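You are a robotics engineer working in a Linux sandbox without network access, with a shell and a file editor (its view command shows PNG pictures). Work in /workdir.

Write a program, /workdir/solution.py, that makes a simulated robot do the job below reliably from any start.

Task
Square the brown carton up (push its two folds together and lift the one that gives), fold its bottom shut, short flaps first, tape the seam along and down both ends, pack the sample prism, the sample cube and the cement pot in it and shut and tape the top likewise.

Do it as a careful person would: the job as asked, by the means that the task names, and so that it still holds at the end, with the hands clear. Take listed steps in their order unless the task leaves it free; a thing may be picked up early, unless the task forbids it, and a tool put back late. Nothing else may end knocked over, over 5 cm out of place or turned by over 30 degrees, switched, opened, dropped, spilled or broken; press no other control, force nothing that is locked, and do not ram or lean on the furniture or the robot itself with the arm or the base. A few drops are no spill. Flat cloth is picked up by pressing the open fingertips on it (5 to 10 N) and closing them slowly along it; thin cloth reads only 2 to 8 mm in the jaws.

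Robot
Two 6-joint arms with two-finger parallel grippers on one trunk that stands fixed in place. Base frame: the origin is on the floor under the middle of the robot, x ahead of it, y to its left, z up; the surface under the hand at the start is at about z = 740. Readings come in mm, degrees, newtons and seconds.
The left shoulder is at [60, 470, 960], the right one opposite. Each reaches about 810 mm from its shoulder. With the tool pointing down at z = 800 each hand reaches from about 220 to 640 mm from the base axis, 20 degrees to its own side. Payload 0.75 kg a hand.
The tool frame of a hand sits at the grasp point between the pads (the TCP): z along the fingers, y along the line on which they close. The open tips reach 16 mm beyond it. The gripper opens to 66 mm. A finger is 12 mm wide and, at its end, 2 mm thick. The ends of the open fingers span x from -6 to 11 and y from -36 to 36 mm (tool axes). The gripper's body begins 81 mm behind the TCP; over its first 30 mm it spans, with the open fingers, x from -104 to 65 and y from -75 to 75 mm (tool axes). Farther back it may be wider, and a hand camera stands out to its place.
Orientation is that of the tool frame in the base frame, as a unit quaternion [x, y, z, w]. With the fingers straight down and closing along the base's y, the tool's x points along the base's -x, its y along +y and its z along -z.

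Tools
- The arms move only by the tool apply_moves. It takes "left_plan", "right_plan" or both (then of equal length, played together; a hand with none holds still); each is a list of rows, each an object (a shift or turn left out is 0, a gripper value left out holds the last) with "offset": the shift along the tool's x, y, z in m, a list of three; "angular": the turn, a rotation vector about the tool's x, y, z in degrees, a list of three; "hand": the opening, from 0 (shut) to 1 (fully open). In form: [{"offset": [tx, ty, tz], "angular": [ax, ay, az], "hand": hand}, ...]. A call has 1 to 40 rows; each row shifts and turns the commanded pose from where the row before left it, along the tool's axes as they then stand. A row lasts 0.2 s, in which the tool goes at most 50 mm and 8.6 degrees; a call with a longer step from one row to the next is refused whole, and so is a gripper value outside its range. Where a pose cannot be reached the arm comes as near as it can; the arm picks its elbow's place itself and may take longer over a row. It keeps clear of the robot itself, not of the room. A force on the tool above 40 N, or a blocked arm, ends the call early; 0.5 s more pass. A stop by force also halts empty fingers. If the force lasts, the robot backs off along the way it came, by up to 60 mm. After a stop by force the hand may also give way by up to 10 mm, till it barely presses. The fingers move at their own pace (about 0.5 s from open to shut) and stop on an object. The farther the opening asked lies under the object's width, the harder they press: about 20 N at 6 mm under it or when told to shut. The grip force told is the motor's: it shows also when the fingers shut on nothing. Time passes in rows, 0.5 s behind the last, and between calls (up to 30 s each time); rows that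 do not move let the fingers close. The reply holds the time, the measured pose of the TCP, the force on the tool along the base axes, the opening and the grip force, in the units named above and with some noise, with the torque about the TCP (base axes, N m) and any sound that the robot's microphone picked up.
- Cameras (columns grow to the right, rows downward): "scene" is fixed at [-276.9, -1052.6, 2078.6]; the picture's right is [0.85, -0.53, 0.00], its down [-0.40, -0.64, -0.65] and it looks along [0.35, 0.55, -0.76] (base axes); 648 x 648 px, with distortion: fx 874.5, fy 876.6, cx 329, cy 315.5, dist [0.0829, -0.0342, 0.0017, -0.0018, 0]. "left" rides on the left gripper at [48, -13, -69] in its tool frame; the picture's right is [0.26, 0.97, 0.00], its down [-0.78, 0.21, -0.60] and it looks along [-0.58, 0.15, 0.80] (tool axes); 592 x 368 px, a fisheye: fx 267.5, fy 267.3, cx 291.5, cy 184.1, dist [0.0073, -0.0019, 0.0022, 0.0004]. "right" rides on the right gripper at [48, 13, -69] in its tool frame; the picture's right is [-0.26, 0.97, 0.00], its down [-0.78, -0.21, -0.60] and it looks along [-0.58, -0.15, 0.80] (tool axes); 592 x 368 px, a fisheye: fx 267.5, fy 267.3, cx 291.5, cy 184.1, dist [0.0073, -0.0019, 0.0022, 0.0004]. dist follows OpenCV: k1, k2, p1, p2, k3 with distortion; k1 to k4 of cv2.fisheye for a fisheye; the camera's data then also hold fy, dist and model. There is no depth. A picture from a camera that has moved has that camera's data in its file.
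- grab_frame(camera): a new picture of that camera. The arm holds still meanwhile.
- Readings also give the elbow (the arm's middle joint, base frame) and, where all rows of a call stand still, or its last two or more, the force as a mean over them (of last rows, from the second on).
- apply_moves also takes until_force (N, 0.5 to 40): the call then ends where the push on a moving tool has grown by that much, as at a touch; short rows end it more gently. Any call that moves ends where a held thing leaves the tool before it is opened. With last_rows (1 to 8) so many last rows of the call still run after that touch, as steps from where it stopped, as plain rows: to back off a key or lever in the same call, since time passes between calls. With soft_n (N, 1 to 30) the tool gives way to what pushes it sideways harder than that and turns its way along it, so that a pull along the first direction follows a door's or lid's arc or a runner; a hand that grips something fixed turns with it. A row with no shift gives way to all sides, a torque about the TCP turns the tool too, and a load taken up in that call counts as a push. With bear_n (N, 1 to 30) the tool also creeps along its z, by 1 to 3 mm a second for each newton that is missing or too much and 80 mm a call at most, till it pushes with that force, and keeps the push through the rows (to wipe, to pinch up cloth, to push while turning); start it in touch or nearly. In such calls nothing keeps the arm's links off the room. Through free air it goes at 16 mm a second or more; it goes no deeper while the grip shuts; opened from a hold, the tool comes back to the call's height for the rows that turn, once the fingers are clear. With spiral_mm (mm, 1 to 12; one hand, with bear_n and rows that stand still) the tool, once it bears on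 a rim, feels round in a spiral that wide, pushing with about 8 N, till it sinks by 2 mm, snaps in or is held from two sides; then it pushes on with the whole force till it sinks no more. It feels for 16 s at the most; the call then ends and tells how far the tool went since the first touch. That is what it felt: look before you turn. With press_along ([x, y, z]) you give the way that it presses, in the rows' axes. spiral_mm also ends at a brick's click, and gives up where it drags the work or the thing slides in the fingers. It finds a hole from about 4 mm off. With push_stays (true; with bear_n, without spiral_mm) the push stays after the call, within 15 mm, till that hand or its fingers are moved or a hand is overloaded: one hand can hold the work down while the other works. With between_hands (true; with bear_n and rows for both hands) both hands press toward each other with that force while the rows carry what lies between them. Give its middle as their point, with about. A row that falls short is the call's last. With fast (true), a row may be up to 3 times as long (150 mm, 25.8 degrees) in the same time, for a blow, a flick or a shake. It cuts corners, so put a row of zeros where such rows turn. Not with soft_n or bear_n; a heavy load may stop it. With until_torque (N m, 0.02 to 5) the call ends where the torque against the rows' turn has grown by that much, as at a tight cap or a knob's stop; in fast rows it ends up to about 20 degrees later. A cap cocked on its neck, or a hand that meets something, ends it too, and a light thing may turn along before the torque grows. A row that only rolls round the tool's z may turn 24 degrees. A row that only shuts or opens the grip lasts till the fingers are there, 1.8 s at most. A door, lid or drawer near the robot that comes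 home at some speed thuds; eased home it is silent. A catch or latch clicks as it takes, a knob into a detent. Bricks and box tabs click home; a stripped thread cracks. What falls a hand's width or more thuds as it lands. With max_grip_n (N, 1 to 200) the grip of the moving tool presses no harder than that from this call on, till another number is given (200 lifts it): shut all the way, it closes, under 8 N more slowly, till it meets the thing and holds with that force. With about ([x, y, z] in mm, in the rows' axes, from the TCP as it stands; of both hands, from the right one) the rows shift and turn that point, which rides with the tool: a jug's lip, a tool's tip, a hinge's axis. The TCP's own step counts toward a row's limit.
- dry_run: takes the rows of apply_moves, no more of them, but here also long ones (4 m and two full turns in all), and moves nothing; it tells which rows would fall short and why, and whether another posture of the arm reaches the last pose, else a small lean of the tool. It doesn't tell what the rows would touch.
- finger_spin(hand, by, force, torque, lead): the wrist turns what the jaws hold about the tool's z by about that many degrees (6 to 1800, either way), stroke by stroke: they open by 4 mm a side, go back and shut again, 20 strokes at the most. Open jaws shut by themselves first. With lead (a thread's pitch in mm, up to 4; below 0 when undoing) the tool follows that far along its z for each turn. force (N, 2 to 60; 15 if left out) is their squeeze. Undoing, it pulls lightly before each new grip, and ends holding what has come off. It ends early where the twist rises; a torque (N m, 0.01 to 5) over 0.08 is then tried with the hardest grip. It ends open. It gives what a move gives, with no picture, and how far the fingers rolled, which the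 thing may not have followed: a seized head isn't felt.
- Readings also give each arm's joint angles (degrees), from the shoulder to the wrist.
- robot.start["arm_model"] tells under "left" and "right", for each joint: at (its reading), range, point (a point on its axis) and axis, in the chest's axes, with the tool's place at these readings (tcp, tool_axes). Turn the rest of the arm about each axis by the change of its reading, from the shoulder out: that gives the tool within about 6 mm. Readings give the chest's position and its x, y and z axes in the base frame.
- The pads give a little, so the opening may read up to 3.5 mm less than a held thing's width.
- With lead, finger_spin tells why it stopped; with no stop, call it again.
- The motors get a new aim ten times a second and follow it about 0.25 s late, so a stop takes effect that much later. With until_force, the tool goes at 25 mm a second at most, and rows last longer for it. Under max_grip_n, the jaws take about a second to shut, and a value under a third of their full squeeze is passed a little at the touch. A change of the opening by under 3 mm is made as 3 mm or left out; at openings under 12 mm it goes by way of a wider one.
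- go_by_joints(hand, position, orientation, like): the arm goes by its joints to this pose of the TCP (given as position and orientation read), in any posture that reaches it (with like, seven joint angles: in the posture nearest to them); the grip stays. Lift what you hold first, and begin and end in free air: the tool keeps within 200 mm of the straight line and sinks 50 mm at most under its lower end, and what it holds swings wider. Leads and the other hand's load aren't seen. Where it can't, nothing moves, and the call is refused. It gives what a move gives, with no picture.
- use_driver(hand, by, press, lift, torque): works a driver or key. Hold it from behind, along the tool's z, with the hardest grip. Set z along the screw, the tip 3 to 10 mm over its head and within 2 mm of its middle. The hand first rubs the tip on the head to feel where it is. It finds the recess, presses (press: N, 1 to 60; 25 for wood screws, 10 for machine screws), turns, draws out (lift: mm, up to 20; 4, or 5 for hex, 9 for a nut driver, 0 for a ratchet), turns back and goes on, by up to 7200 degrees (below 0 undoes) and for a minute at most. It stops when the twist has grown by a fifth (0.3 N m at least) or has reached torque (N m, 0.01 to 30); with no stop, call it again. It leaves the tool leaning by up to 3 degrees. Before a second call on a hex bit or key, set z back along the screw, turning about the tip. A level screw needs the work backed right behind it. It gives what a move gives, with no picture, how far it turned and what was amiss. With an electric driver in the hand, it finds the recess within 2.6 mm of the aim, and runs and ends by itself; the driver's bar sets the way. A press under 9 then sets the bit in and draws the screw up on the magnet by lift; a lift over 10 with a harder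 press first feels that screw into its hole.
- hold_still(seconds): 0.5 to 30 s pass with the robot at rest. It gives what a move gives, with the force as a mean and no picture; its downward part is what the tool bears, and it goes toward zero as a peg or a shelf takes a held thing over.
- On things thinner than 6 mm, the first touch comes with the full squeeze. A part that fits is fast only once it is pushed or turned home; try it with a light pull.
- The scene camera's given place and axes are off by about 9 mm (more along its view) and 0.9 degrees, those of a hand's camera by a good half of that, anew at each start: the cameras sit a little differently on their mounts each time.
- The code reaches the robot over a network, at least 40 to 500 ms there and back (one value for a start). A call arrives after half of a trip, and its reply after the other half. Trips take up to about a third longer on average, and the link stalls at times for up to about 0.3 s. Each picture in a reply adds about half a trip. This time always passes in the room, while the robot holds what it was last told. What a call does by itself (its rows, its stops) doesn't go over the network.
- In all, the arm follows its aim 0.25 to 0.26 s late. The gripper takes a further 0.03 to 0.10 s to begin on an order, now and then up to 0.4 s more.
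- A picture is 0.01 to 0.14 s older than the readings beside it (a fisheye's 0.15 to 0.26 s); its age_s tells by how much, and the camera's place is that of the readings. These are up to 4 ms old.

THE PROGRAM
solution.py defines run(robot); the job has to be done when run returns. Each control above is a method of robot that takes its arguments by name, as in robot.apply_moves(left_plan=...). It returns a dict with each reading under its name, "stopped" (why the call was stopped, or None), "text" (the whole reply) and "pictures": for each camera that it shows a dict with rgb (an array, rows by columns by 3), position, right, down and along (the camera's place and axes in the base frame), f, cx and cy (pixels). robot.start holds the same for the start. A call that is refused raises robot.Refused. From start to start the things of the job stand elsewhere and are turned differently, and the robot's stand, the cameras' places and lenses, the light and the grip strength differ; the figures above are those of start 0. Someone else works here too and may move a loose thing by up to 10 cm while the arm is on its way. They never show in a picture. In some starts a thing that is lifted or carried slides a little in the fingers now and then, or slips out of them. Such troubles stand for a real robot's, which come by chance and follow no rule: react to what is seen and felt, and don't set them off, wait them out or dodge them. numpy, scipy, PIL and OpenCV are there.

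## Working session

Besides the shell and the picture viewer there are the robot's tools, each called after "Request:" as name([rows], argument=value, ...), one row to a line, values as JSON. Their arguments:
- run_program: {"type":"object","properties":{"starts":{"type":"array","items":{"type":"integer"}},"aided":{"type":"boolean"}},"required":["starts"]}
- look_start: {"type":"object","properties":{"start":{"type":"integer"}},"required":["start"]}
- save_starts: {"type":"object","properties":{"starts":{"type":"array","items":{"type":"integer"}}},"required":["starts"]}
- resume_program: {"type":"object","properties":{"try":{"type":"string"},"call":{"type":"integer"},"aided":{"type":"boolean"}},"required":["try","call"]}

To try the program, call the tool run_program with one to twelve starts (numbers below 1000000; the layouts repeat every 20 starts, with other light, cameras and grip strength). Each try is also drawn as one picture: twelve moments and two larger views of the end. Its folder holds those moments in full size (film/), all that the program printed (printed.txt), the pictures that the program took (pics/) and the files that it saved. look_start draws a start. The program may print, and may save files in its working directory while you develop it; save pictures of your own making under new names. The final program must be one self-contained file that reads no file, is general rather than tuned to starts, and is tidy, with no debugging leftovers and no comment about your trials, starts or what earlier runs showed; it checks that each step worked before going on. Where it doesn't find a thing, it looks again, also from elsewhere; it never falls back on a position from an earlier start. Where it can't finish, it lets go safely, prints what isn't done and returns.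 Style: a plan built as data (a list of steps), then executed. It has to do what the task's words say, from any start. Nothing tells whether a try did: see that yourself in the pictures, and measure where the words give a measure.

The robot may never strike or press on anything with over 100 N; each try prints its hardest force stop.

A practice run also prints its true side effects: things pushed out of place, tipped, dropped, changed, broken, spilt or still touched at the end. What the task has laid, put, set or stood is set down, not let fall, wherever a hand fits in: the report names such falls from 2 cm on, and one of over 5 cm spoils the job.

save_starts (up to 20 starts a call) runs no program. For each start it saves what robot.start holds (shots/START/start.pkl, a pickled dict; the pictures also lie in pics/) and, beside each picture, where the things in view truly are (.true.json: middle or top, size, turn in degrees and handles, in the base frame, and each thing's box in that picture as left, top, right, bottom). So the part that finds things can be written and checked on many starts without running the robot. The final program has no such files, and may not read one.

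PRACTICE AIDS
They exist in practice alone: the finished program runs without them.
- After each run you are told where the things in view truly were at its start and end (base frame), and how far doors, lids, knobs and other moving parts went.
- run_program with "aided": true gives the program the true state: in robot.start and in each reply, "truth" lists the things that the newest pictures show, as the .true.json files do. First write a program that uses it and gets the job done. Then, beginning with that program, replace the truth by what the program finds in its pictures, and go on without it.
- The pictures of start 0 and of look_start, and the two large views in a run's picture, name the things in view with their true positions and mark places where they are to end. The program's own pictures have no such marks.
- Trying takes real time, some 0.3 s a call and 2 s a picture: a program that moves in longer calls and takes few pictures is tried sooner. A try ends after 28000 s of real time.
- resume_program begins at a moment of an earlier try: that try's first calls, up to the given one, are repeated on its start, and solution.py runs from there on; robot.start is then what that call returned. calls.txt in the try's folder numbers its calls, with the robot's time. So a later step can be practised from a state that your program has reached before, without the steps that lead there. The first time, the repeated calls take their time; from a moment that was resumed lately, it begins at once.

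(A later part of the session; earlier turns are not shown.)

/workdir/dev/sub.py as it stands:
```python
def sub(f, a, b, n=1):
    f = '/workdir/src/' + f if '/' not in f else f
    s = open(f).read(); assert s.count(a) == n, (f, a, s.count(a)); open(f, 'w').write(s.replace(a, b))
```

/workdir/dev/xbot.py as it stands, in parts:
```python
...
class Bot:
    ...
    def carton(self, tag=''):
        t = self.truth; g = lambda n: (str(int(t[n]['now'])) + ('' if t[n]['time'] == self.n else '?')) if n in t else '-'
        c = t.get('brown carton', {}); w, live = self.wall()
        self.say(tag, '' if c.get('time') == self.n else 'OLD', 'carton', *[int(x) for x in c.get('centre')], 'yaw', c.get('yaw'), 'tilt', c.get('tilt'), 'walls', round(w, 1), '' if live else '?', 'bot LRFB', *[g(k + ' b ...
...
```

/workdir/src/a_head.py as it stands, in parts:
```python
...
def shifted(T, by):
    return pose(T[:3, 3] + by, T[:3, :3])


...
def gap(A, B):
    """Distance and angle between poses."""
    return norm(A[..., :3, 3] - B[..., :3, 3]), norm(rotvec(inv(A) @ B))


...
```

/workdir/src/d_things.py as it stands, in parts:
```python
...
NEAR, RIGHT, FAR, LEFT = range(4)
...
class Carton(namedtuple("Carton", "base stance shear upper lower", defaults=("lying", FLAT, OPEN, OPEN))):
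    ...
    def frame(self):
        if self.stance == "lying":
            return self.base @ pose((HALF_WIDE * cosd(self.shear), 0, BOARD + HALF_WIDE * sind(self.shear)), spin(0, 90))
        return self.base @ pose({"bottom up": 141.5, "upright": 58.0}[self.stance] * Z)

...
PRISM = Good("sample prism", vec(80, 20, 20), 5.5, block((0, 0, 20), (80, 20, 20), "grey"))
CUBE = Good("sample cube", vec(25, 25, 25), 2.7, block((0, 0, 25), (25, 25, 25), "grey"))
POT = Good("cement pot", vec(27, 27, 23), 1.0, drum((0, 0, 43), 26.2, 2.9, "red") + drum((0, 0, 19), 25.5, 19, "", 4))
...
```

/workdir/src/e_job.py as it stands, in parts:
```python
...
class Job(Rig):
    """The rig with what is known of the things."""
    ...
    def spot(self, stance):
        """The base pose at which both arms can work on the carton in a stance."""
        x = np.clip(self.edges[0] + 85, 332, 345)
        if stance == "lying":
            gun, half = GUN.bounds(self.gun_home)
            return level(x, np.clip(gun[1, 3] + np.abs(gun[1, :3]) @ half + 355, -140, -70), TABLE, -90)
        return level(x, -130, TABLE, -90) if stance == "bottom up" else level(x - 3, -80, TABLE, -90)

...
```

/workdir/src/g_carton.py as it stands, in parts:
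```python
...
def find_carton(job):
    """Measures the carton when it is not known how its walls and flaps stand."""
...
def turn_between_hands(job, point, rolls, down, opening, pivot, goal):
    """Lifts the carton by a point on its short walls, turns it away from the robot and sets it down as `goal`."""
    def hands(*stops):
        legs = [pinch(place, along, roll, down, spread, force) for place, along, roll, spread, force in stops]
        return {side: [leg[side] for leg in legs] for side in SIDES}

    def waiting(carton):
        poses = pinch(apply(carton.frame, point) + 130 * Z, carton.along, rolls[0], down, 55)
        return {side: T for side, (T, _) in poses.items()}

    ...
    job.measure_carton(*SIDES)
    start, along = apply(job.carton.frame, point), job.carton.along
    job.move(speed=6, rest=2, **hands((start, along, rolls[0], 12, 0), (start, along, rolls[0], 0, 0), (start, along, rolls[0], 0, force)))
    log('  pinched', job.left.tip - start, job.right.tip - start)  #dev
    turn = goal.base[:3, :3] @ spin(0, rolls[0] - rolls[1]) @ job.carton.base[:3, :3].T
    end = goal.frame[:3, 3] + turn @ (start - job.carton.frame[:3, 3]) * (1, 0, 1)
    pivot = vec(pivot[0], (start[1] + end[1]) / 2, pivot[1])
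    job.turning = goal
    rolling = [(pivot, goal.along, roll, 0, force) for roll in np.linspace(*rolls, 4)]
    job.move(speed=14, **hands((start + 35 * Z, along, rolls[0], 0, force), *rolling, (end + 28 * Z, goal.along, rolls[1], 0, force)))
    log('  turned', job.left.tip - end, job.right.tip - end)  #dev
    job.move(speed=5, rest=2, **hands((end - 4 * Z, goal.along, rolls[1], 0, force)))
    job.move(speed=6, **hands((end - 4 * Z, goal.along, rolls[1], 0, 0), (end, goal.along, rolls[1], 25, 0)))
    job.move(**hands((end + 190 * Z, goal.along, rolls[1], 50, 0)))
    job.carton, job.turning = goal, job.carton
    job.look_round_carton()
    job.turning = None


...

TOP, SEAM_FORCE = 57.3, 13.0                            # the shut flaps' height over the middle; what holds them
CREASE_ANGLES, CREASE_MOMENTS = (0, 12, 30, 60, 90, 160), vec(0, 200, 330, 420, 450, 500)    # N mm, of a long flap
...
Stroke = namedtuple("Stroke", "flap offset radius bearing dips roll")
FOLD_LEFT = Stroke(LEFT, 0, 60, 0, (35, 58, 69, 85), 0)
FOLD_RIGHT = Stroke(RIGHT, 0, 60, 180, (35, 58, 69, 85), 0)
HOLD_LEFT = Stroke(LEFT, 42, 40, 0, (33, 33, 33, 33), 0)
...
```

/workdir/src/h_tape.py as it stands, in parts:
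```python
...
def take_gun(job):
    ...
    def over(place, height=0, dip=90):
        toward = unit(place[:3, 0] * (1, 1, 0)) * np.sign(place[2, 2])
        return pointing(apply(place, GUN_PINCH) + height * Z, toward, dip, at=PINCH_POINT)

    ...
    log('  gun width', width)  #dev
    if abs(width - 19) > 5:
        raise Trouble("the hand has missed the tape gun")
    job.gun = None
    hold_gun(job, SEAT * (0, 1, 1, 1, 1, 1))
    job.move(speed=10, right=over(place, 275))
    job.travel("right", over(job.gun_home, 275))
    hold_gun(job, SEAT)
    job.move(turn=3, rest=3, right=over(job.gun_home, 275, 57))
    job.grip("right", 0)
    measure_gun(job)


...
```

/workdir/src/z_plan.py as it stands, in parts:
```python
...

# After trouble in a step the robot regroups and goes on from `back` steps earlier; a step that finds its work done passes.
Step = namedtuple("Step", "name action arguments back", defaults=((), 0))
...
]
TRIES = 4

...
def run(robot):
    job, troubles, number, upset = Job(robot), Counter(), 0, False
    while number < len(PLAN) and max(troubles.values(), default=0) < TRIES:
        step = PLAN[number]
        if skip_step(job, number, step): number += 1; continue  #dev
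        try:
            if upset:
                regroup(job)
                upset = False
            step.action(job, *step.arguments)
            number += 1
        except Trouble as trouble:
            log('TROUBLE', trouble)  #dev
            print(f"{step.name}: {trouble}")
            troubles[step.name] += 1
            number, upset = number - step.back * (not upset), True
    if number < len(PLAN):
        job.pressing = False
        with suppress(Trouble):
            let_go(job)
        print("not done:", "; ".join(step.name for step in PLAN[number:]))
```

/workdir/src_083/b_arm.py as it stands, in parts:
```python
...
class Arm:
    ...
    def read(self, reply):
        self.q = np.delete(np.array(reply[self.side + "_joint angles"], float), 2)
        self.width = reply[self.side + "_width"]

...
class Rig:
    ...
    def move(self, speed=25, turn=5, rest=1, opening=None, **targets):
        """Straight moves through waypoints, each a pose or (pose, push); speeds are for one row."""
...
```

```bash
cd /workdir && cat > tmp/e.py <<'E'
exec(open('/workdir/dev/sub.py').read())
g='g_carton.py'
sub(g,"FOLD_LEFT = Stroke(LEFT, 0, 60, 0, (35, 58, 69, 85), 0)\nFOLD_RIGHT = Stroke(RIGHT, 0, 60, 180, (35, 58, 69, 85), 0)","FOLD_LEFT = Stroke(LEFT, 0, 62, 0, (10, 58, 69, 85), 0)      # square to the flap at first, else the tips slide and the tube shears\nFOLD_RIGHT = Stroke(RIGHT, 0, 62, 180, (10, 58, 69, 85), 0)".replace(', 62,',', 60,'))
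sub(g,'''    """Lifts the carton by a point on its short walls, turns it away from the robot and sets it down as `goal`."""''','''    """Lifts the carton by a point on its short walls to a pivot (x, z), rolls it there and sets it down as `goal`."""''')
sub(g,'''    rolling = [(pivot, goal.along, roll, 0, force) for roll in np.linspace(*rolls, 4)]
    job.move(speed=14, **hands((start + 35 * Z, along, rolls[0], 0, force), *rolling, (end + 28 * Z, goal.along, rolls[1], 0, force)))
''','''    rolling, lift = [(pivot, goal.along, roll, 0, force) for roll in np.linspace(*rolls, 4)], min(35, pivot[2] - start[2]) * Z
    job.move(speed=14, **hands((start + lift, along, rolls[0], 0, force), *rolling, (end + 0.8 * lift, goal.along, rolls[1], 0, force)))
''')
sub(g,'''TOP, SEAM_FORCE =''','''def centre_carton(job):
    """Brings the standing carton back to its spot if it has been moved: lifted if bottom up, else slid."""
    for _ in range(3):
        goal = job.carton._replace(base=job.spot(job.carton.stance))
        distance, angle = gap(job.carton.base, goal.base)
        if distance < 27 and angle < 10:
            return
        if job.pressing:
            job.pressing = False
            job.move(speed=8, left=[(job.left.goal, -2 * Z), shifted(job.left.goal, 25 * Z), shifted(job.left.goal, 120 * Z)])
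            find_carton(job)
            continue
        height, lift = {"bottom up": (36, 14), "upright": (15, 0)}[goal.stance]
        turn_between_hands(job, height * Z, (0, 0), 5, 0, (goal.base[0, 3], goal.frame[2, 3] + height + lift), goal)


TOP, SEAM_FORCE =''')
sub('h_tape.py',"over(job.gun_home, 275, 57)","over(job.gun_home, 275, 55)")
f='/workdir/src/z_plan.py'; s=open(f).read()
a=s.index('# After trouble'); b=s.index('TRIES = 4')
s=s[:a]+'''# After trouble in a step the robot regroups and goes on from the step named as `again`, or from the same one.
# A step that finds its work done passes.
Step = namedtuple("Step", "name action arguments again", defaults=((), None))
PLAN = [
    Step("calibrate", calibrate),
    Step("survey", survey),
    Step("make room", make_room),
    Step("open", open_carton),
    Step("square", square_up, again="open"),
    Step("stand", stand_bottom_up, again="open"),
    Step("centre bottom", centre_carton),
    Step("shut bottom", shut_bottom, again="centre bottom"),
    Step("take gun", take_gun, again="centre bottom"),
    Step("tape bottom", tape_seam, again="centre bottom"),
    Step("gun back", put_gun_back),
    Step("check bottom", check_tape, again="centre bottom"),
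    Step("turn upright", turn_upright),
    Step("centre top", centre_carton),
    Step("pack prism", pack, (PRISM,), again="centre top"),
    Step("pack cube", pack, (CUBE,), again="centre top"),
    Step("pack pot", pack, (POT,), again="centre top"),
    Step("shut top", shut_top, again="centre top"),
    Step("take gun again", take_gun, again="centre top"),
    Step("tape top", tape_seam, again="centre top"),
    Step("gun back again", put_gun_back),
    Step("check top", check_tape, again="centre top"),
    Step("hands clear", Job.go_home),
]
'''+s[b:]
open(f,'w').write(s)
sub(f,"            number, upset = number - step.back * (not upset), True\n","            if step.again and not upset:\n                number = [other.name for other in PLAN].index(step.again)\n            upset = True\n")
E
python3 tmp/e.py; for s in 3 5; do dev/l 91 $s "= shut top" | sed '/TROUBLE/q' | grep -v "raised" | tail -9 | cut -c1-150 | sed 's/front wall.*| true/|/'; done; for s in 3 5; do sed -n '/= shut top/,/TROUBLE/p' runs/091_start$s/log.txt | grep "raised" | tail -3; done
```

```text
[1135] fold 66 l lag -3.4 f 8 90 90 65 90 [399, -80, 797] yaw -93 
[1136] fold 78 l lag -2.7 f 7.5 90 90 78 90 [399, -80, 797] yaw -93 
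[1137] fold 88 l lag -3.9 f 7.1 90 90 90 90 [399, -80, 797] yaw -93 
[1140] crossing 0.7 [13.12 -0.21 63.68]
[1141] crossing 1.51 [12.39 3.07 63.74]
[1142] crossing 0.7 [11.04 4.38 56.54]
[1150] carton upright [313.91 -81.31] -93.95 shear 92 [90 90 90 90] (18, 'r', 190, 0.94) | [399, -80, 797] yaw -93 87
[1150] held [ 5.31 -2.32 56.43]
[1150] TROUBLE the long flaps are not held shut
[891] fold 66 l lag -1 f 7.7 90 90 61 90 [411, -101, 797] yaw -94 
[892] fold 78 l lag -2.3 f 7.7 90 90 76 90 [411, -101, 797] yaw -94 
[893] fold 88 l lag -2.8 f 7.4 90 90 87 90 [411, -101, 797] yaw -94 
[896] crossing 0.7 [13.56 -1.81 63.62]
[897] crossing 1.7 [12.19 2.56 64.42]
[898] crossing 0.7 [10.34 4.15 55.78]
[906] carton upright [321.05 -96.9 ] -94.08 shear 92 [90 90 90 90] (18, 'r', 191, 0.93) | [411, -101, 797] yaw -94 
[906] held [ 4.27 -3.63 55.45]
[906] TROUBLE the long flaps are not held shut
[1416]    raised? 2 55 [0. 0. 0.]
[1416]    raised? 2 65 [0. 0. 0.]
[1416]    raised? 2 75 [0. 0.]
[1169]    raised? 2 55 [0. 0.]
[1169]    raised? 2 65 [0.]
[1169]    raised? 2 75 [0.]
```

```bash
cd /workdir && wc -l src/*.py && ls runs | tail -8 && grep '^\[1150\].*raised' runs/091_start3/log.txt | cut -c1-200; grep '^\[906\].*raised' runs/091_start5/log.txt | cut -c1-200; cat dev/build | head -60
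```

```text
   157 src/a_head.py
   431 src/b_arm.py
   294 src/c_vision.py
   283 src/d_things.py
   184 src/e_job.py
   250 src/f_goods.py
   397 src/g_carton.py
   289 src/h_tape.py
   104 src/z_plan.py
  2389 total
089_start12
090_start12
091_start0
091_start1
091_start2
091_start3
091_start5
091_start6
[1150]    raised? 0 5 [0.12]
[1150]    raised? 0 15 [0.]
[1150]    raised? 0 25 [0.]
[1150]    raised? 0 35 []
[1150]    raised? 0 45 []
[1150]    raised? 0 55 []
[1150]    raised? 0 65 []
[1150]    raised? 0 75 []
[1150]    raised? 2 5 [0. 0.]
[1150]    raised? 2 15 [0.]
[1150]    raised? 2 25 [0.07]
[1150]    raised? 2 35 [0.39]
[1150]    raised? 2 45 [0.76]
[1150]    raised? 2 55 [1.]
[906]    raised? 0 5 [0.]
[906]    raised? 0 15 [0.]
[906]    raised? 0 25 [0.]
[906]    raised? 0 35 []
[906]    raised? 0 45 []
[906]    raised? 0 55 [0.]
[906]    raised? 0 65 []
[906]    raised? 0 75 []
[906]    raised? 2 5 [0. 0.]
[906]    raised? 2 15 [0.]
[906]    raised? 2 25 [0.]
[906]    raised? 2 35 [0.37]
[906]    raised? 2 45 [0.74]
[906]    raised? 2 55 [1.]
#!/usr/bin/env python3
"""build [final] [from TRY[:START] STEP] [until STEP] [extra FILE]"""
import sys, glob, os, pickle, re
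os.chdir('/workdir'); a = sys.argv[1:]
src = ''.join(open(f).read() for f in sorted(glob.glob('src/[a-z]_*.py')))
if 'final' in a: src = ''.join(l for l in src.splitlines(True) if not l.rstrip().endswith('#dev'))
else:
    src += open('dev/patch.py').read()
    if 'extra' in a: src += open('dev/' + a[a.index('extra') + 1]).read()
    if 'from' in a:
        t, step = a[a.index('from') + 1:][:2]; t = t.split(':')
        d = glob.glob(f'runs/{int(t[0]):03d}_start{t[1] if len(t) > 1 else "*"}')[0]
        s = [s for s in pickle.load(open(d + '/dev.pkl', 'rb'))['states'] if s[0].startswith(step.split('#')[0])][int((step + '#-1').split('#')[1])]
        name = a[a.index('as') + 1] if 'as' in a else s[0]
        src += f'RESUME = {(name, s[1], s[2])!r}\n'; print(d, 'call', s[1], s[0])
    if 'until' in a: src += f"UNTIL = [s.name for s in PLAN if s.name.startswith({a[a.index('until') + 1]!r})][0]\n"
compile(src, 'solution.py', 'exec'); open('solution.py', 'w').write(src)
```

```bash
cd /workdir && cat src/g_carton.py
```

```text
# -------------------------------------------------------------------------------------- carton

def find_carton(job):
    """Measures the carton when it is not known how its walls and flaps stand."""
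    guesses = []
    for carton in filter(None, (job.carton, job.turning)):
        guesses.append(carton)
        if carton.stance == "lying":
            guesses += [carton._replace(shear=shear) for shear in (FLAT, 12, 24, 36, 50, 64, 78)]
        else:
            guesses += [carton._replace(upper=vec(long, short, long, short)) for long, short in
                        ((0, 0), (0, 22), (0, 45), (0, 65), (0, 85), (22, 90), (45, 90), (68, 90), (90, 90))]
    job.look_round_carton(guesses=guesses)
    job.turning = None
    if job.carton.upper[[NEAR, FAR]].min() > 70:
        set_flaps(job, 90, NEAR, RIGHT, FAR, LEFT)


def sheet_path(job):
    """Base poses through which the flat carton can slide to its spot, well clear of the gun."""
    start, goal = job.carton.base, job.spot("lying")
    middle = pose(HALF_WIDE * X)
    A, B = start @ middle, goal @ middle
    rim = [(u, v, 0) for u in np.linspace(-120, 290, 15) for v in (-142, -70, 0, 70, 142)]
    rated = []
    for left, early in itertools.product((0, 30, 60), (0, 0.5, 1)):
        via = pose(A[:3, 3] + (0.5 + early / 2) * (B[:3, 3] - A[:3, 3]) + left * Y, blend(A, B, 0.5 - early / 2)[:3, :3])
        path = [blend(P, Q, t) @ inv(middle) for P, Q in ((A, via), (via, B)) for t in (0.25, 0.5, 0.75, 1)]
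        room = room_from([GUN.bounds(job.gun)], apply(np.array(path), rim)).min()
        rated.append((min(room, 15) - 0.03 * left - early, [start] + path))
    return max(rated, key=lambda r: r[0])[1]


def slide_grips(job, path):
    """For each hand that can follow, its poses with the fingertips on the flat carton along a path."""
    grips = {}
    for side, offsets in (("left", (-85, -45, 0)), ("right", (250, 210, 170))):
        arm, rated = job.arms[side], []
        for u, v, down in itertools.product(offsets, (0, -35, 35), (88, 75, 62, 52, 43)):
            points = apply(np.array(path), [(u, v, 10)])[:, 0]
            toward = unit((points.mean(0) - shoulder(side)) * (1, 1, 0))
            poses = np.array([pointing(point, toward, down) for point in points])
            q = arm.joints(poses)
            if max(map(arm.stretch, poses)) < REACH and easy(q).all() and points[:, 0].min() > job.edges[0] + 12:
                room = job.clearance(side, q, ignore=("carton", "table", "beyond")).min()
                rated.append((min(room, 15) + 0.2 * down - 0.03 * abs(u - offsets[0]) - 0.03 * abs(v), poses))
        if rated:
            grips[side] = max(rated, key=lambda r: r[0])[1]
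    if not grips:
        raise Trouble("the flat carton is out of reach")
    return grips


def slide_into_place(job, slack=0):
    """Slides the flat carton to where both hands can work on it."""
    for _ in range(6):
        off = job.carton.base[:3, 3] - job.spot("lying")[:3, 3]
        if abs(off[0] - 2.5) < 7.5 + slack / 2 and abs(off[1]) < 12 + slack and gap(job.carton.base, job.spot("lying"))[1] < 2.5 + slack / 5:
            return
        above = (65 + 170 * sind(job.carton.shear)) * Z
        job.approach(lambda _: {side: shifted(poses[0], above) for side, poses in slide_grips(job, sheet_path(job)).items()})
        path = sheet_path(job)
        grips = slide_grips(job, path)
        job.move(**{side: [shifted(poses[0], 12 * Z)] for side, poses in grips.items()})
        grips = {side: pose((job.feel(side, poses[0]) - 1) * Z) @ poses for side, poses in grips.items()}
        job.move(speed=8, **{side: (poses[0], -7 * Z) for side, poses in grips.items()})
        job.move(speed=10, turn=3, **{side: [(B, 3.3 * unit(B[:3, 3] - A[:3, 3]) - 7 * Z) for A, B in zip(poses, poses[1:])]
                                      for side, poses in grips.items()})
        job.move(speed=10, **{side: [(poses[-1], -3 * Z), shifted(poses[-1], 5 * Z), shifted(poses[-1], above + 20 * Z)]
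                              for side, poses in grips.items()})
        job.carton = job.carton._replace(base=path[-1])
        job.measure_carton(*grips)
    raise Trouble("the flat carton does not come to its place")


SQUEEZE_HEIGHTS = (9.7, 11.2, 8.2, 12.5)                # over the table, of the fingertip that is to lift the right fold
# The right wall's angle and the squeeze between the folds, in stages after each of which the lift is checked.
RAISING = (((5, 15), (10, 14), (15, 12), (20, 10)), ((30, 8), (40, 6)), ((50, 5), (60, 4), (70, 3), (78, 3)))
ASTRIDE = 33.0                                          # the opening of the fingers that bend the walls


def at_left_fold(carton, u, z):
    return pointing(apply(carton.base, (u, 0, z)), carton.along, 50, roll=-90)


def at_right_fold(carton, u, z, down=70):
    return pointing(apply(carton.base, (u, 0, z)), -carton.along, down, roll=90)


def on_arc(angle):
    """Where the right fold is, along and above the base, with the right wall raised by an angle."""
    return 122 + 170 * cosd(angle), 4.5 + 170 * sind(angle)


def astride(carton, angle, above=0.0, back=0.0):
    """The right hand with one finger on the right wall, raised by an angle, and the other on the top."""
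    down = 62 + max(angle - 90, 0) / 5
    u, z = 120 + 170 * cosd(angle) + BOARD, 2 * BOARD + 170 * sind(angle) + above
    u -= ASTRIDE * (sind(down) / 2 + cosd(down) * cosd(max(angle, down)) / sind(max(angle, down)))
    return at_right_fold(carton, u + back * cosd(down), z - ASTRIDE / 2 * cosd(down) + back * sind(down), down)


def come_to_folds(job):
    """Sets the left fingertips down at the left fold, and has the right hand wait over the right one."""
    def waiting(carton):
        return {"left": at_left_fold(carton, -150, 90), "right": astride(carton, carton.shear, back=100)}

    job.approach(waiting)
    job.move(left=at_left_fold(job.carton, -146, 14))
    job.settle("left", at_left_fold(job.carton, -134, 3))


def raise_fold(job, height):
    """Pushes the two folds together, lifts the right one and lets it sink back as far as it will."""
    carton = job.carton
    along, stop = carton.along, at_left_fold(carton, -122, 0)
    job.move(right=at_right_fold(carton, 312, 22))
    height += job.feel("right", at_right_fold(carton, 306, 0))
    trim = job.settle("right", at_right_fold(carton, 299, height), axes=(0, 0, 1))
    pusher = shifted(at_right_fold(carton, 292, height), trim)
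    job.move(speed=8, rest=2, left=(at_left_fold(carton, -122, 1), 2 * along), right=(pusher, -2 * along))
    job.move(speed=8, left=(stop, 2 * along - 6 * Z))
    job.move(speed=8, rest=3, left=(stop, 15 * along - 6 * Z), right=(pusher, -15 * along))
    log('  squeeze', height, apply(inv(carton.base), job.left.tip), apply(inv(carton.base), job.right.tip))  #dev
    for stage in RAISING:
        left, right = [], []
        for angle, force in stage:
            u, z = on_arc(angle)
            line = unit((u + 120) * along + (z - 4) * Z)
            left.append((stop, force * (line @ along) * along - 6 * Z))
            right.append((at_right_fold(carton, u, z, 70 - angle / 10), -force * line))
        job.move(speed=8, left=left, right=right)
        miss = norm(job.right.tip - job.left.tip) - norm(apply(right[-1][0], FINGERTIP) - apply(stop, FINGERTIP))
        log('  raised', angle, 'miss', miss, apply(inv(carton.base), job.left.tip), apply(inv(carton.base), job.right.tip), brief('right wall'))  #dev
        if not -12 < miss < 10:
            break
    sinking = [at_right_fold(carton, *on_arc(lower), 70 - lower / 10) for lower in range(angle - 10, 20, -10)]
    job.move(speed=10, left=at_left_fold(carton, -126, 4), right=sinking + [at_right_fold(carton, 325, min(z, 70))])
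    job.move(left=at_left_fold(carton, -150, 90), right=at_right_fold(carton, 325, 160))


def bend_walls(job):
    """Leads the raised fold on, far beyond square, so that the walls spring back to about square."""
    carton, along = job.carton, job.carton.along
    job.grip("right", ASTRIDE / 66)
    job.move(speed=8, left=[at_left_fold(carton, -122, 1), (at_left_fold(carton, -122, 0), 2 * along - 6 * Z)],
             right=[shifted(astride(carton, carton.shear, 0, back), 14 * along) for back in (30, 0)])
    job.move(speed=8, right=[(astride(carton, angle), -3 * along) for angle in np.linspace(carton.shear, 86, 8)])
    job.move(speed=8, rest=2, right=(astride(carton, 87), -3 * along - 10 * Z))
    trim = job.right.tool()[2, 3] - job.right.goal[2, 3]
    log('  astride', trim, apply(inv(carton.base), job.right.tip), brief('right wall'))  #dev
    job.move(speed=8, right=(astride(carton, 87, trim), -3 * along - 10 * Z))
    job.move(speed=20, left=[at_left_fold(carton, u, z) for u, z in ((-140, 20), (-160, 100), (-260, 230))])
    job.move(speed=8, rest=5, right=[(astride(carton, angle, trim), -2 * along - force * Z)
                                     for angle, force in ((95, 9), (105, 6), (115, 4), (125, 3), (134, 3))])
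    job.move(speed=8, right=[astride(carton, angle, trim + above) for angle, above in zip(range(125, 70, -10), (1, 1, 1, 1, 2, 9))])
    job.move(right=astride(carton, 70, 30, 50))


def open_carton(job):
    """Opens the flat carton so far that its right fold stays off the table."""
    for height in SQUEEZE_HEIGHTS:
        if job.carton.shear > 4.5:
            break
        slide_into_place(job)
        come_to_folds(job)
        raise_fold(job, height)
        job.carton = job.carton._replace(shear=24)
        find_carton(job)
    if job.carton.shear <= 4.5:
        raise Trouble("the right fold does not come up")


def square_up(job):
    """Makes the opened carton a tube that stands about square by itself."""
    if job.carton.stance == "lying" and job.carton.shear < 62:
        slide_into_place(job, 25)
        come_to_folds(job)
        bend_walls(job)
        job.carton = job.carton._replace(shear=75)
        find_carton(job)
    if job.carton.shear < 62:
        raise Trouble("the carton has not stayed open")


def pinch(place, along, roll, down, spread=0, force=0):
    """Both hands' poses and pushes with the fingertips on the short walls, to either side of a place."""
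    return {side: (pointing(place + sign * (124 + spread) * along, -sign * along, down, roll * sign), -sign * force * along)
            for side, sign in SIGN.items()}


def turn_between_hands(job, point, rolls, down, opening, pivot, goal):
    """Lifts the carton by a point on its short walls to a pivot (x, z), rolls it there and sets it down as `goal`."""
    def hands(*stops):
        legs = [pinch(place, along, roll, down, spread, force) for place, along, roll, spread, force in stops]
        return {side: [leg[side] for leg in legs] for side in SIDES}

    def waiting(carton):
        poses = pinch(apply(carton.frame, point) + 130 * Z, carton.along, rolls[0], down, 55)
        return {side: T for side, (T, _) in poses.items()}

    job.approach(waiting, opening, wrist_up=True)
    start, along, force = apply(job.carton.frame, point), job.carton.along, 9.5
    job.move(**hands((start, along, rolls[0], 40, 0)))
    job.measure_carton(*SIDES)
    start, along = apply(job.carton.frame, point), job.carton.along
    job.move(speed=6, rest=2, **hands((start, along, rolls[0], 12, 0), (start, along, rolls[0], 0, 0), (start, along, rolls[0], 0, force)))
    log('  pinched', job.left.tip - start, job.right.tip - start)  #dev
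    turn = goal.base[:3, :3] @ spin(0, rolls[0] - rolls[1]) @ job.carton.base[:3, :3].T
    end = goal.frame[:3, 3] + turn @ (start - job.carton.frame[:3, 3]) * (1, 0, 1)
    pivot = vec(pivot[0], (start[1] + end[1]) / 2, pivot[1])
    job.turning = goal
    rolling, lift = [(pivot, goal.along, roll, 0, force) for roll in np.linspace(*rolls, 4)], min(35, pivot[2] - start[2]) * Z
    job.move(speed=14, **hands((start + lift, along, rolls[0], 0, force), *rolling, (end + 0.8 * lift, goal.along, rolls[1], 0, force)))
    log('  turned', job.left.tip - end, job.right.tip - end)  #dev
    job.move(speed=5, rest=2, **hands((end - 4 * Z, goal.along, rolls[1], 0, force)))
    job.move(speed=6, **hands((end - 4 * Z, goal.along, rolls[1], 0, 0), (end, goal.along, rolls[1], 25, 0)))
    job.move(**hands((end + 190 * Z, goal.along, rolls[1], 50, 0)))
    job.carton, job.turning = goal, job.carton
    job.look_round_carton()
    job.turning = None


def stand_bottom_up(job):
    if job.carton.stance == "lying":
        point = vec(28 * cosd(job.carton.shear) / sind(job.carton.shear), 28, 0)
        turn_between_hands(job, point, (-90, 0), 0, 1, (350, 942), Carton(job.spot("bottom up"), "bottom up", 86))


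def turn_upright(job):
    if job.carton.stance == "bottom up":
        goal = Carton(job.spot("upright"), "upright", 180 - SQUARE, OPEN, SHUT)
        turn_between_hands(job, -38 * Z, (-85, 95), 5, 0, (352, 915), goal)


def centre_carton(job):
    """Brings the standing carton back to its spot if it has been moved: lifted if bottom up, else slid."""
    for _ in range(3):
        goal = job.carton._replace(base=job.spot(job.carton.stance))
        distance, angle = gap(job.carton.base, goal.base)
        if distance < 27 and angle < 10:
            return
        if job.pressing:
            job.pressing = False
            job.move(speed=8, left=[(job.left.goal, -2 * Z), shifted(job.left.goal, 25 * Z), shifted(job.left.goal, 120 * Z)])
            find_carton(job)
            continue
        height, lift = {"bottom up": (36, 14), "upright": (15, 0)}[goal.stance]
        turn_between_hands(job, height * Z, (0, 0), 5, 0, (goal.base[0, 3], goal.frame[2, 3] + height + lift), goal)


TOP, SEAM_FORCE = 57.3, 13.0                            # the shut flaps' height over the middle; what holds them
CREASE_ANGLES, CREASE_MOMENTS = (0, 12, 30, 60, 90, 160), vec(0, 200, 330, 420, 450, 500)    # N mm, of a long flap
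# How a fingertip leads a flap: where on it, and with what heading (from the carton's x), dip and roll of the hand.
Stroke = namedtuple("Stroke", "flap offset radius bearing dips roll")
FOLD_LEFT = Stroke(LEFT, 0, 60, 0, (10, 58, 69, 85), 0)      # square to the flap at first, else the tips slide and the tube shears
FOLD_RIGHT = Stroke(RIGHT, 0, 60, 180, (10, 58, 69, 85), 0)
HOLD_LEFT = Stroke(LEFT, 42, 40, 0, (33, 33, 33, 33), 0)
FOLD_NEAR = Stroke(NEAR, 10, 66, 70, (33, 45, 45, 45), 90)
FOLD_FAR = Stroke(FAR, -10, 56, 210, (50, 50, 50, 50), 0)
EASE_FAR = FOLD_FAR._replace(offset=0, radius=74)       # takes less force, for a carton that is not pushed back


def on_flap(job, side, stroke, angle, force=0.0, away=0.0, above=0.0):
    """The pose that has a fingertip on a flap at an angle, and a push that folds the flap on."""
    flap = job.carton.flap_frame(stroke.flap, angle)
    point = apply(flap, (stroke.offset, -3.3 - away, stroke.radius)) + above * Z
    bearing, dip = yaw_of(job.carton.base) + stroke.bearing, np.interp(angle, (0, 90, 130, 160), stroke.dips)
    T = job.arms[side].within_reach(lambda turn: pointing(point, heading(bearing - turn), dip, stroke.roll))
    return T, force * flap[:3, 1]


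def come_to_flaps(job, **strokes):
    """Brings shut fingertips to just outside standing flaps."""
    job.approach(lambda _: {side: on_flap(job, side, stroke, 0, away=55, above=45)[0] for side, stroke in strokes.items()})
    job.move(**{side: [on_flap(job, side, stroke, 0, away=away)[0] for away in (40, 14)] for side, stroke in strokes.items()})


def fold(job, angles, **strokes):
    """Leads flaps through angles; each hand pushes as much more or less as it takes to keep up."""
    extra = dict.fromkeys(strokes, 0.0)
    for angle in angles:
        for _ in range(4):
            aims = {side: on_flap(job, side, stroke, angle, 1) for side, stroke in strokes.items()}
            forces = {side: np.interp(angle, CREASE_ANGLES, CREASE_MOMENTS) * (0.7 if stroke.flap % 2 else 1) / stroke.radius
                      for side, stroke in strokes.items()}
            job.move(speed=9, **{side: (T, max(forces[side] + extra[side], 0) * normal) for side, (T, normal) in aims.items()})
            lags = {side: (apply(T, FINGERTIP) - job.arms[side].tip) @ normal for side, (T, normal) in aims.items()}
            log('  fold', angle, *[f"{s[0]} lag {lags[s]:.1f} f {forces[s] + extra[s]:.1f} e {job.arms[s].tip - apply(aims[s][0], FINGERTIP)}" for s in aims], *flaps('top' if job.carton.stance == 'upright' else 'bottom'), brief('brown carton'))  #dev
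            for side, (_, normal) in aims.items():
                extra[side] = np.clip(extra[side] + 0.6 * lags[side] / (job.arms[side].compliance(normal) + 0.7), -3, 4.5)
            if max(lags.values()) > 14:
                raise Trouble(f"a flap does not fold to {angle} degrees")
            if max(lags.values()) < 4.5:
                break


def let_spring_back(job, **strokes):
    job.move(speed=12, **{side: [on_flap(job, side, stroke, angle)[0] for angle in (130, 110, 90, 70, 50)]
                          for side, stroke in strokes.items()})
    job.move(**{side: on_flap(job, side, stroke, 0, away=50, above=70)[0] for side, stroke in strokes.items()})


def set_flaps(job, angle, *flaps):
    upper = job.carton.upper.copy()
    upper[list(flaps)] = angle
    job.carton = job.carton._replace(upper=upper)


def hold_seam(job):
    """Slides the left fingertips from the near flap onto the seam, so that they hold both long flaps alone."""
    across, ahead, nudge = FOLD_NEAR._replace(radius=92.5), job.carton.frame[:3, 1], 0.7
    job.move(speed=6, right=on_flap(job, "right", FOLD_FAR, 90, 11))
    job.move(speed=5, left=on_flap(job, "left", FOLD_NEAR, 84, 5))
    for angle, force in ((85, 4), (90, SEAM_FORCE)):
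        T, push = on_flap(job, "left", across, angle, force)
        for _ in range(5):
            job.move(speed=5, left=(T, push + nudge * ahead))
            log('  crossing', nudge, apply(inv(job.carton.frame), job.left.tip))  #dev
            short = (apply(T, FINGERTIP) - job.left.tip) @ ahead
            if short < 3:
                break
            nudge += min(0.15 * short, 1)
        nudge = min(nudge, 0.7) + np.clip(0.15 * short, -1.2, 0)
    job.move(speed=5, left=(T, push))
    job.move(speed=8, right=on_flap(job, "right", FOLD_FAR, 65)[0])
    job.shift("right", 70 * Z + 80 * job.carton.along)
    set_flaps(job, 90, NEAR, FAR)
    job.carton = job.carton._replace(shear=SQUARE if job.carton.stance == "bottom up" else 180 - SQUARE)
    job.grip("right", 1)
    views = job.look_round_carton(("right",))
    tip = apply(inv(job.carton.frame), job.left.tip)
    log('  held', tip)  #dev
    if tip[2] > TOP + 7 or any(job.carton.shows_raised(views, flap, job.gun) for flap in (NEAR, FAR)):
        raise Trouble("the long flaps are not held shut")
    job.pressing = True


def press_seam(job):
    """Sets the left fingertips on the seam of long flaps that tape holds already."""
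    across = FOLD_NEAR._replace(radius=88)
    job.approach(lambda _: {"left": on_flap(job, "left", across, 90, above=70)[0]})
    trim = job.settle("left", on_flap(job, "left", across, 90, above=14)[0], axes=(1, 1, 0))
    T, push = on_flap(job, "left", across, 90, SEAM_FORCE)
    job.move(speed=5, left=[shifted(T, trim), (T, push)])
    job.pressing = True


SHORT_ANGLES, LONG_ANGLES = (0, 15, 30, 45, 60, 75, 90), (0, 8, 16, 24, 32, 42, 54, 66, 78, 88)
OVER_ANGLES = (105, 120, 135, 146, 152, 152)


def short_flaps_in(job):
    return job.carton.upper[[LEFT, RIGHT]].min() > 72


def shut_long_flaps(job):
    if job.pressing:
        return
    if (job.carton.upper == SHUT).all():
        return press_seam(job)
    come_to_flaps(job, left=FOLD_NEAR, right=FOLD_FAR)
    fold(job, LONG_ANGLES, left=FOLD_NEAR, right=FOLD_FAR)
    hold_seam(job)


def shut_bottom(job):
    """The empty carton slides easily, so opposite flaps are folded together; the short ones far in, so that they stay."""
    if not short_flaps_in(job):
        come_to_flaps(job, left=FOLD_LEFT, right=FOLD_RIGHT)
        fold(job, SHORT_ANGLES + OVER_ANGLES, left=FOLD_LEFT, right=FOLD_RIGHT)
        let_spring_back(job, left=FOLD_LEFT, right=FOLD_RIGHT)
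        set_flaps(job, 90, LEFT, RIGHT)
    shut_long_flaps(job)


def shut_top(job):
    """The goods leave room to fold only the right short flap far in; the left one is held till the far flap lies on it."""
    if short_flaps_in(job):
        return shut_long_flaps(job)
    come_to_flaps(job, left=HOLD_LEFT, right=FOLD_RIGHT)
    fold(job, SHORT_ANGLES, left=HOLD_LEFT, right=FOLD_RIGHT)
    job.move(speed=5, left=on_flap(job, "left", HOLD_LEFT, 92, 8))
    fold(job, OVER_ANGLES, right=FOLD_RIGHT)
    let_spring_back(job, right=FOLD_RIGHT)
    set_flaps(job, 90, LEFT, RIGHT)
    come_to_flaps(job, right=EASE_FAR)
    job.move(speed=5, left=(job.left.goal, 2 * job.carton.frame[:3, 1] - 12 * Z))
    fold(job, LONG_ANGLES, right=EASE_FAR)
    job.move(speed=5, right=[on_flap(job, "right", FOLD_FAR, 88, 7), on_flap(job, "right", FOLD_FAR, 90, 11)])
    job.move(speed=5, left=(job.left.goal, -3 * Z))
    job.shift("left", 15 * Z, 115 * Z - 60 * job.carton.along, speed=15)
    set_flaps(job, 90, FAR)
    come_to_flaps(job, left=FOLD_NEAR)
    fold(job, LONG_ANGLES, left=FOLD_NEAR)
    hold_seam(job)
```

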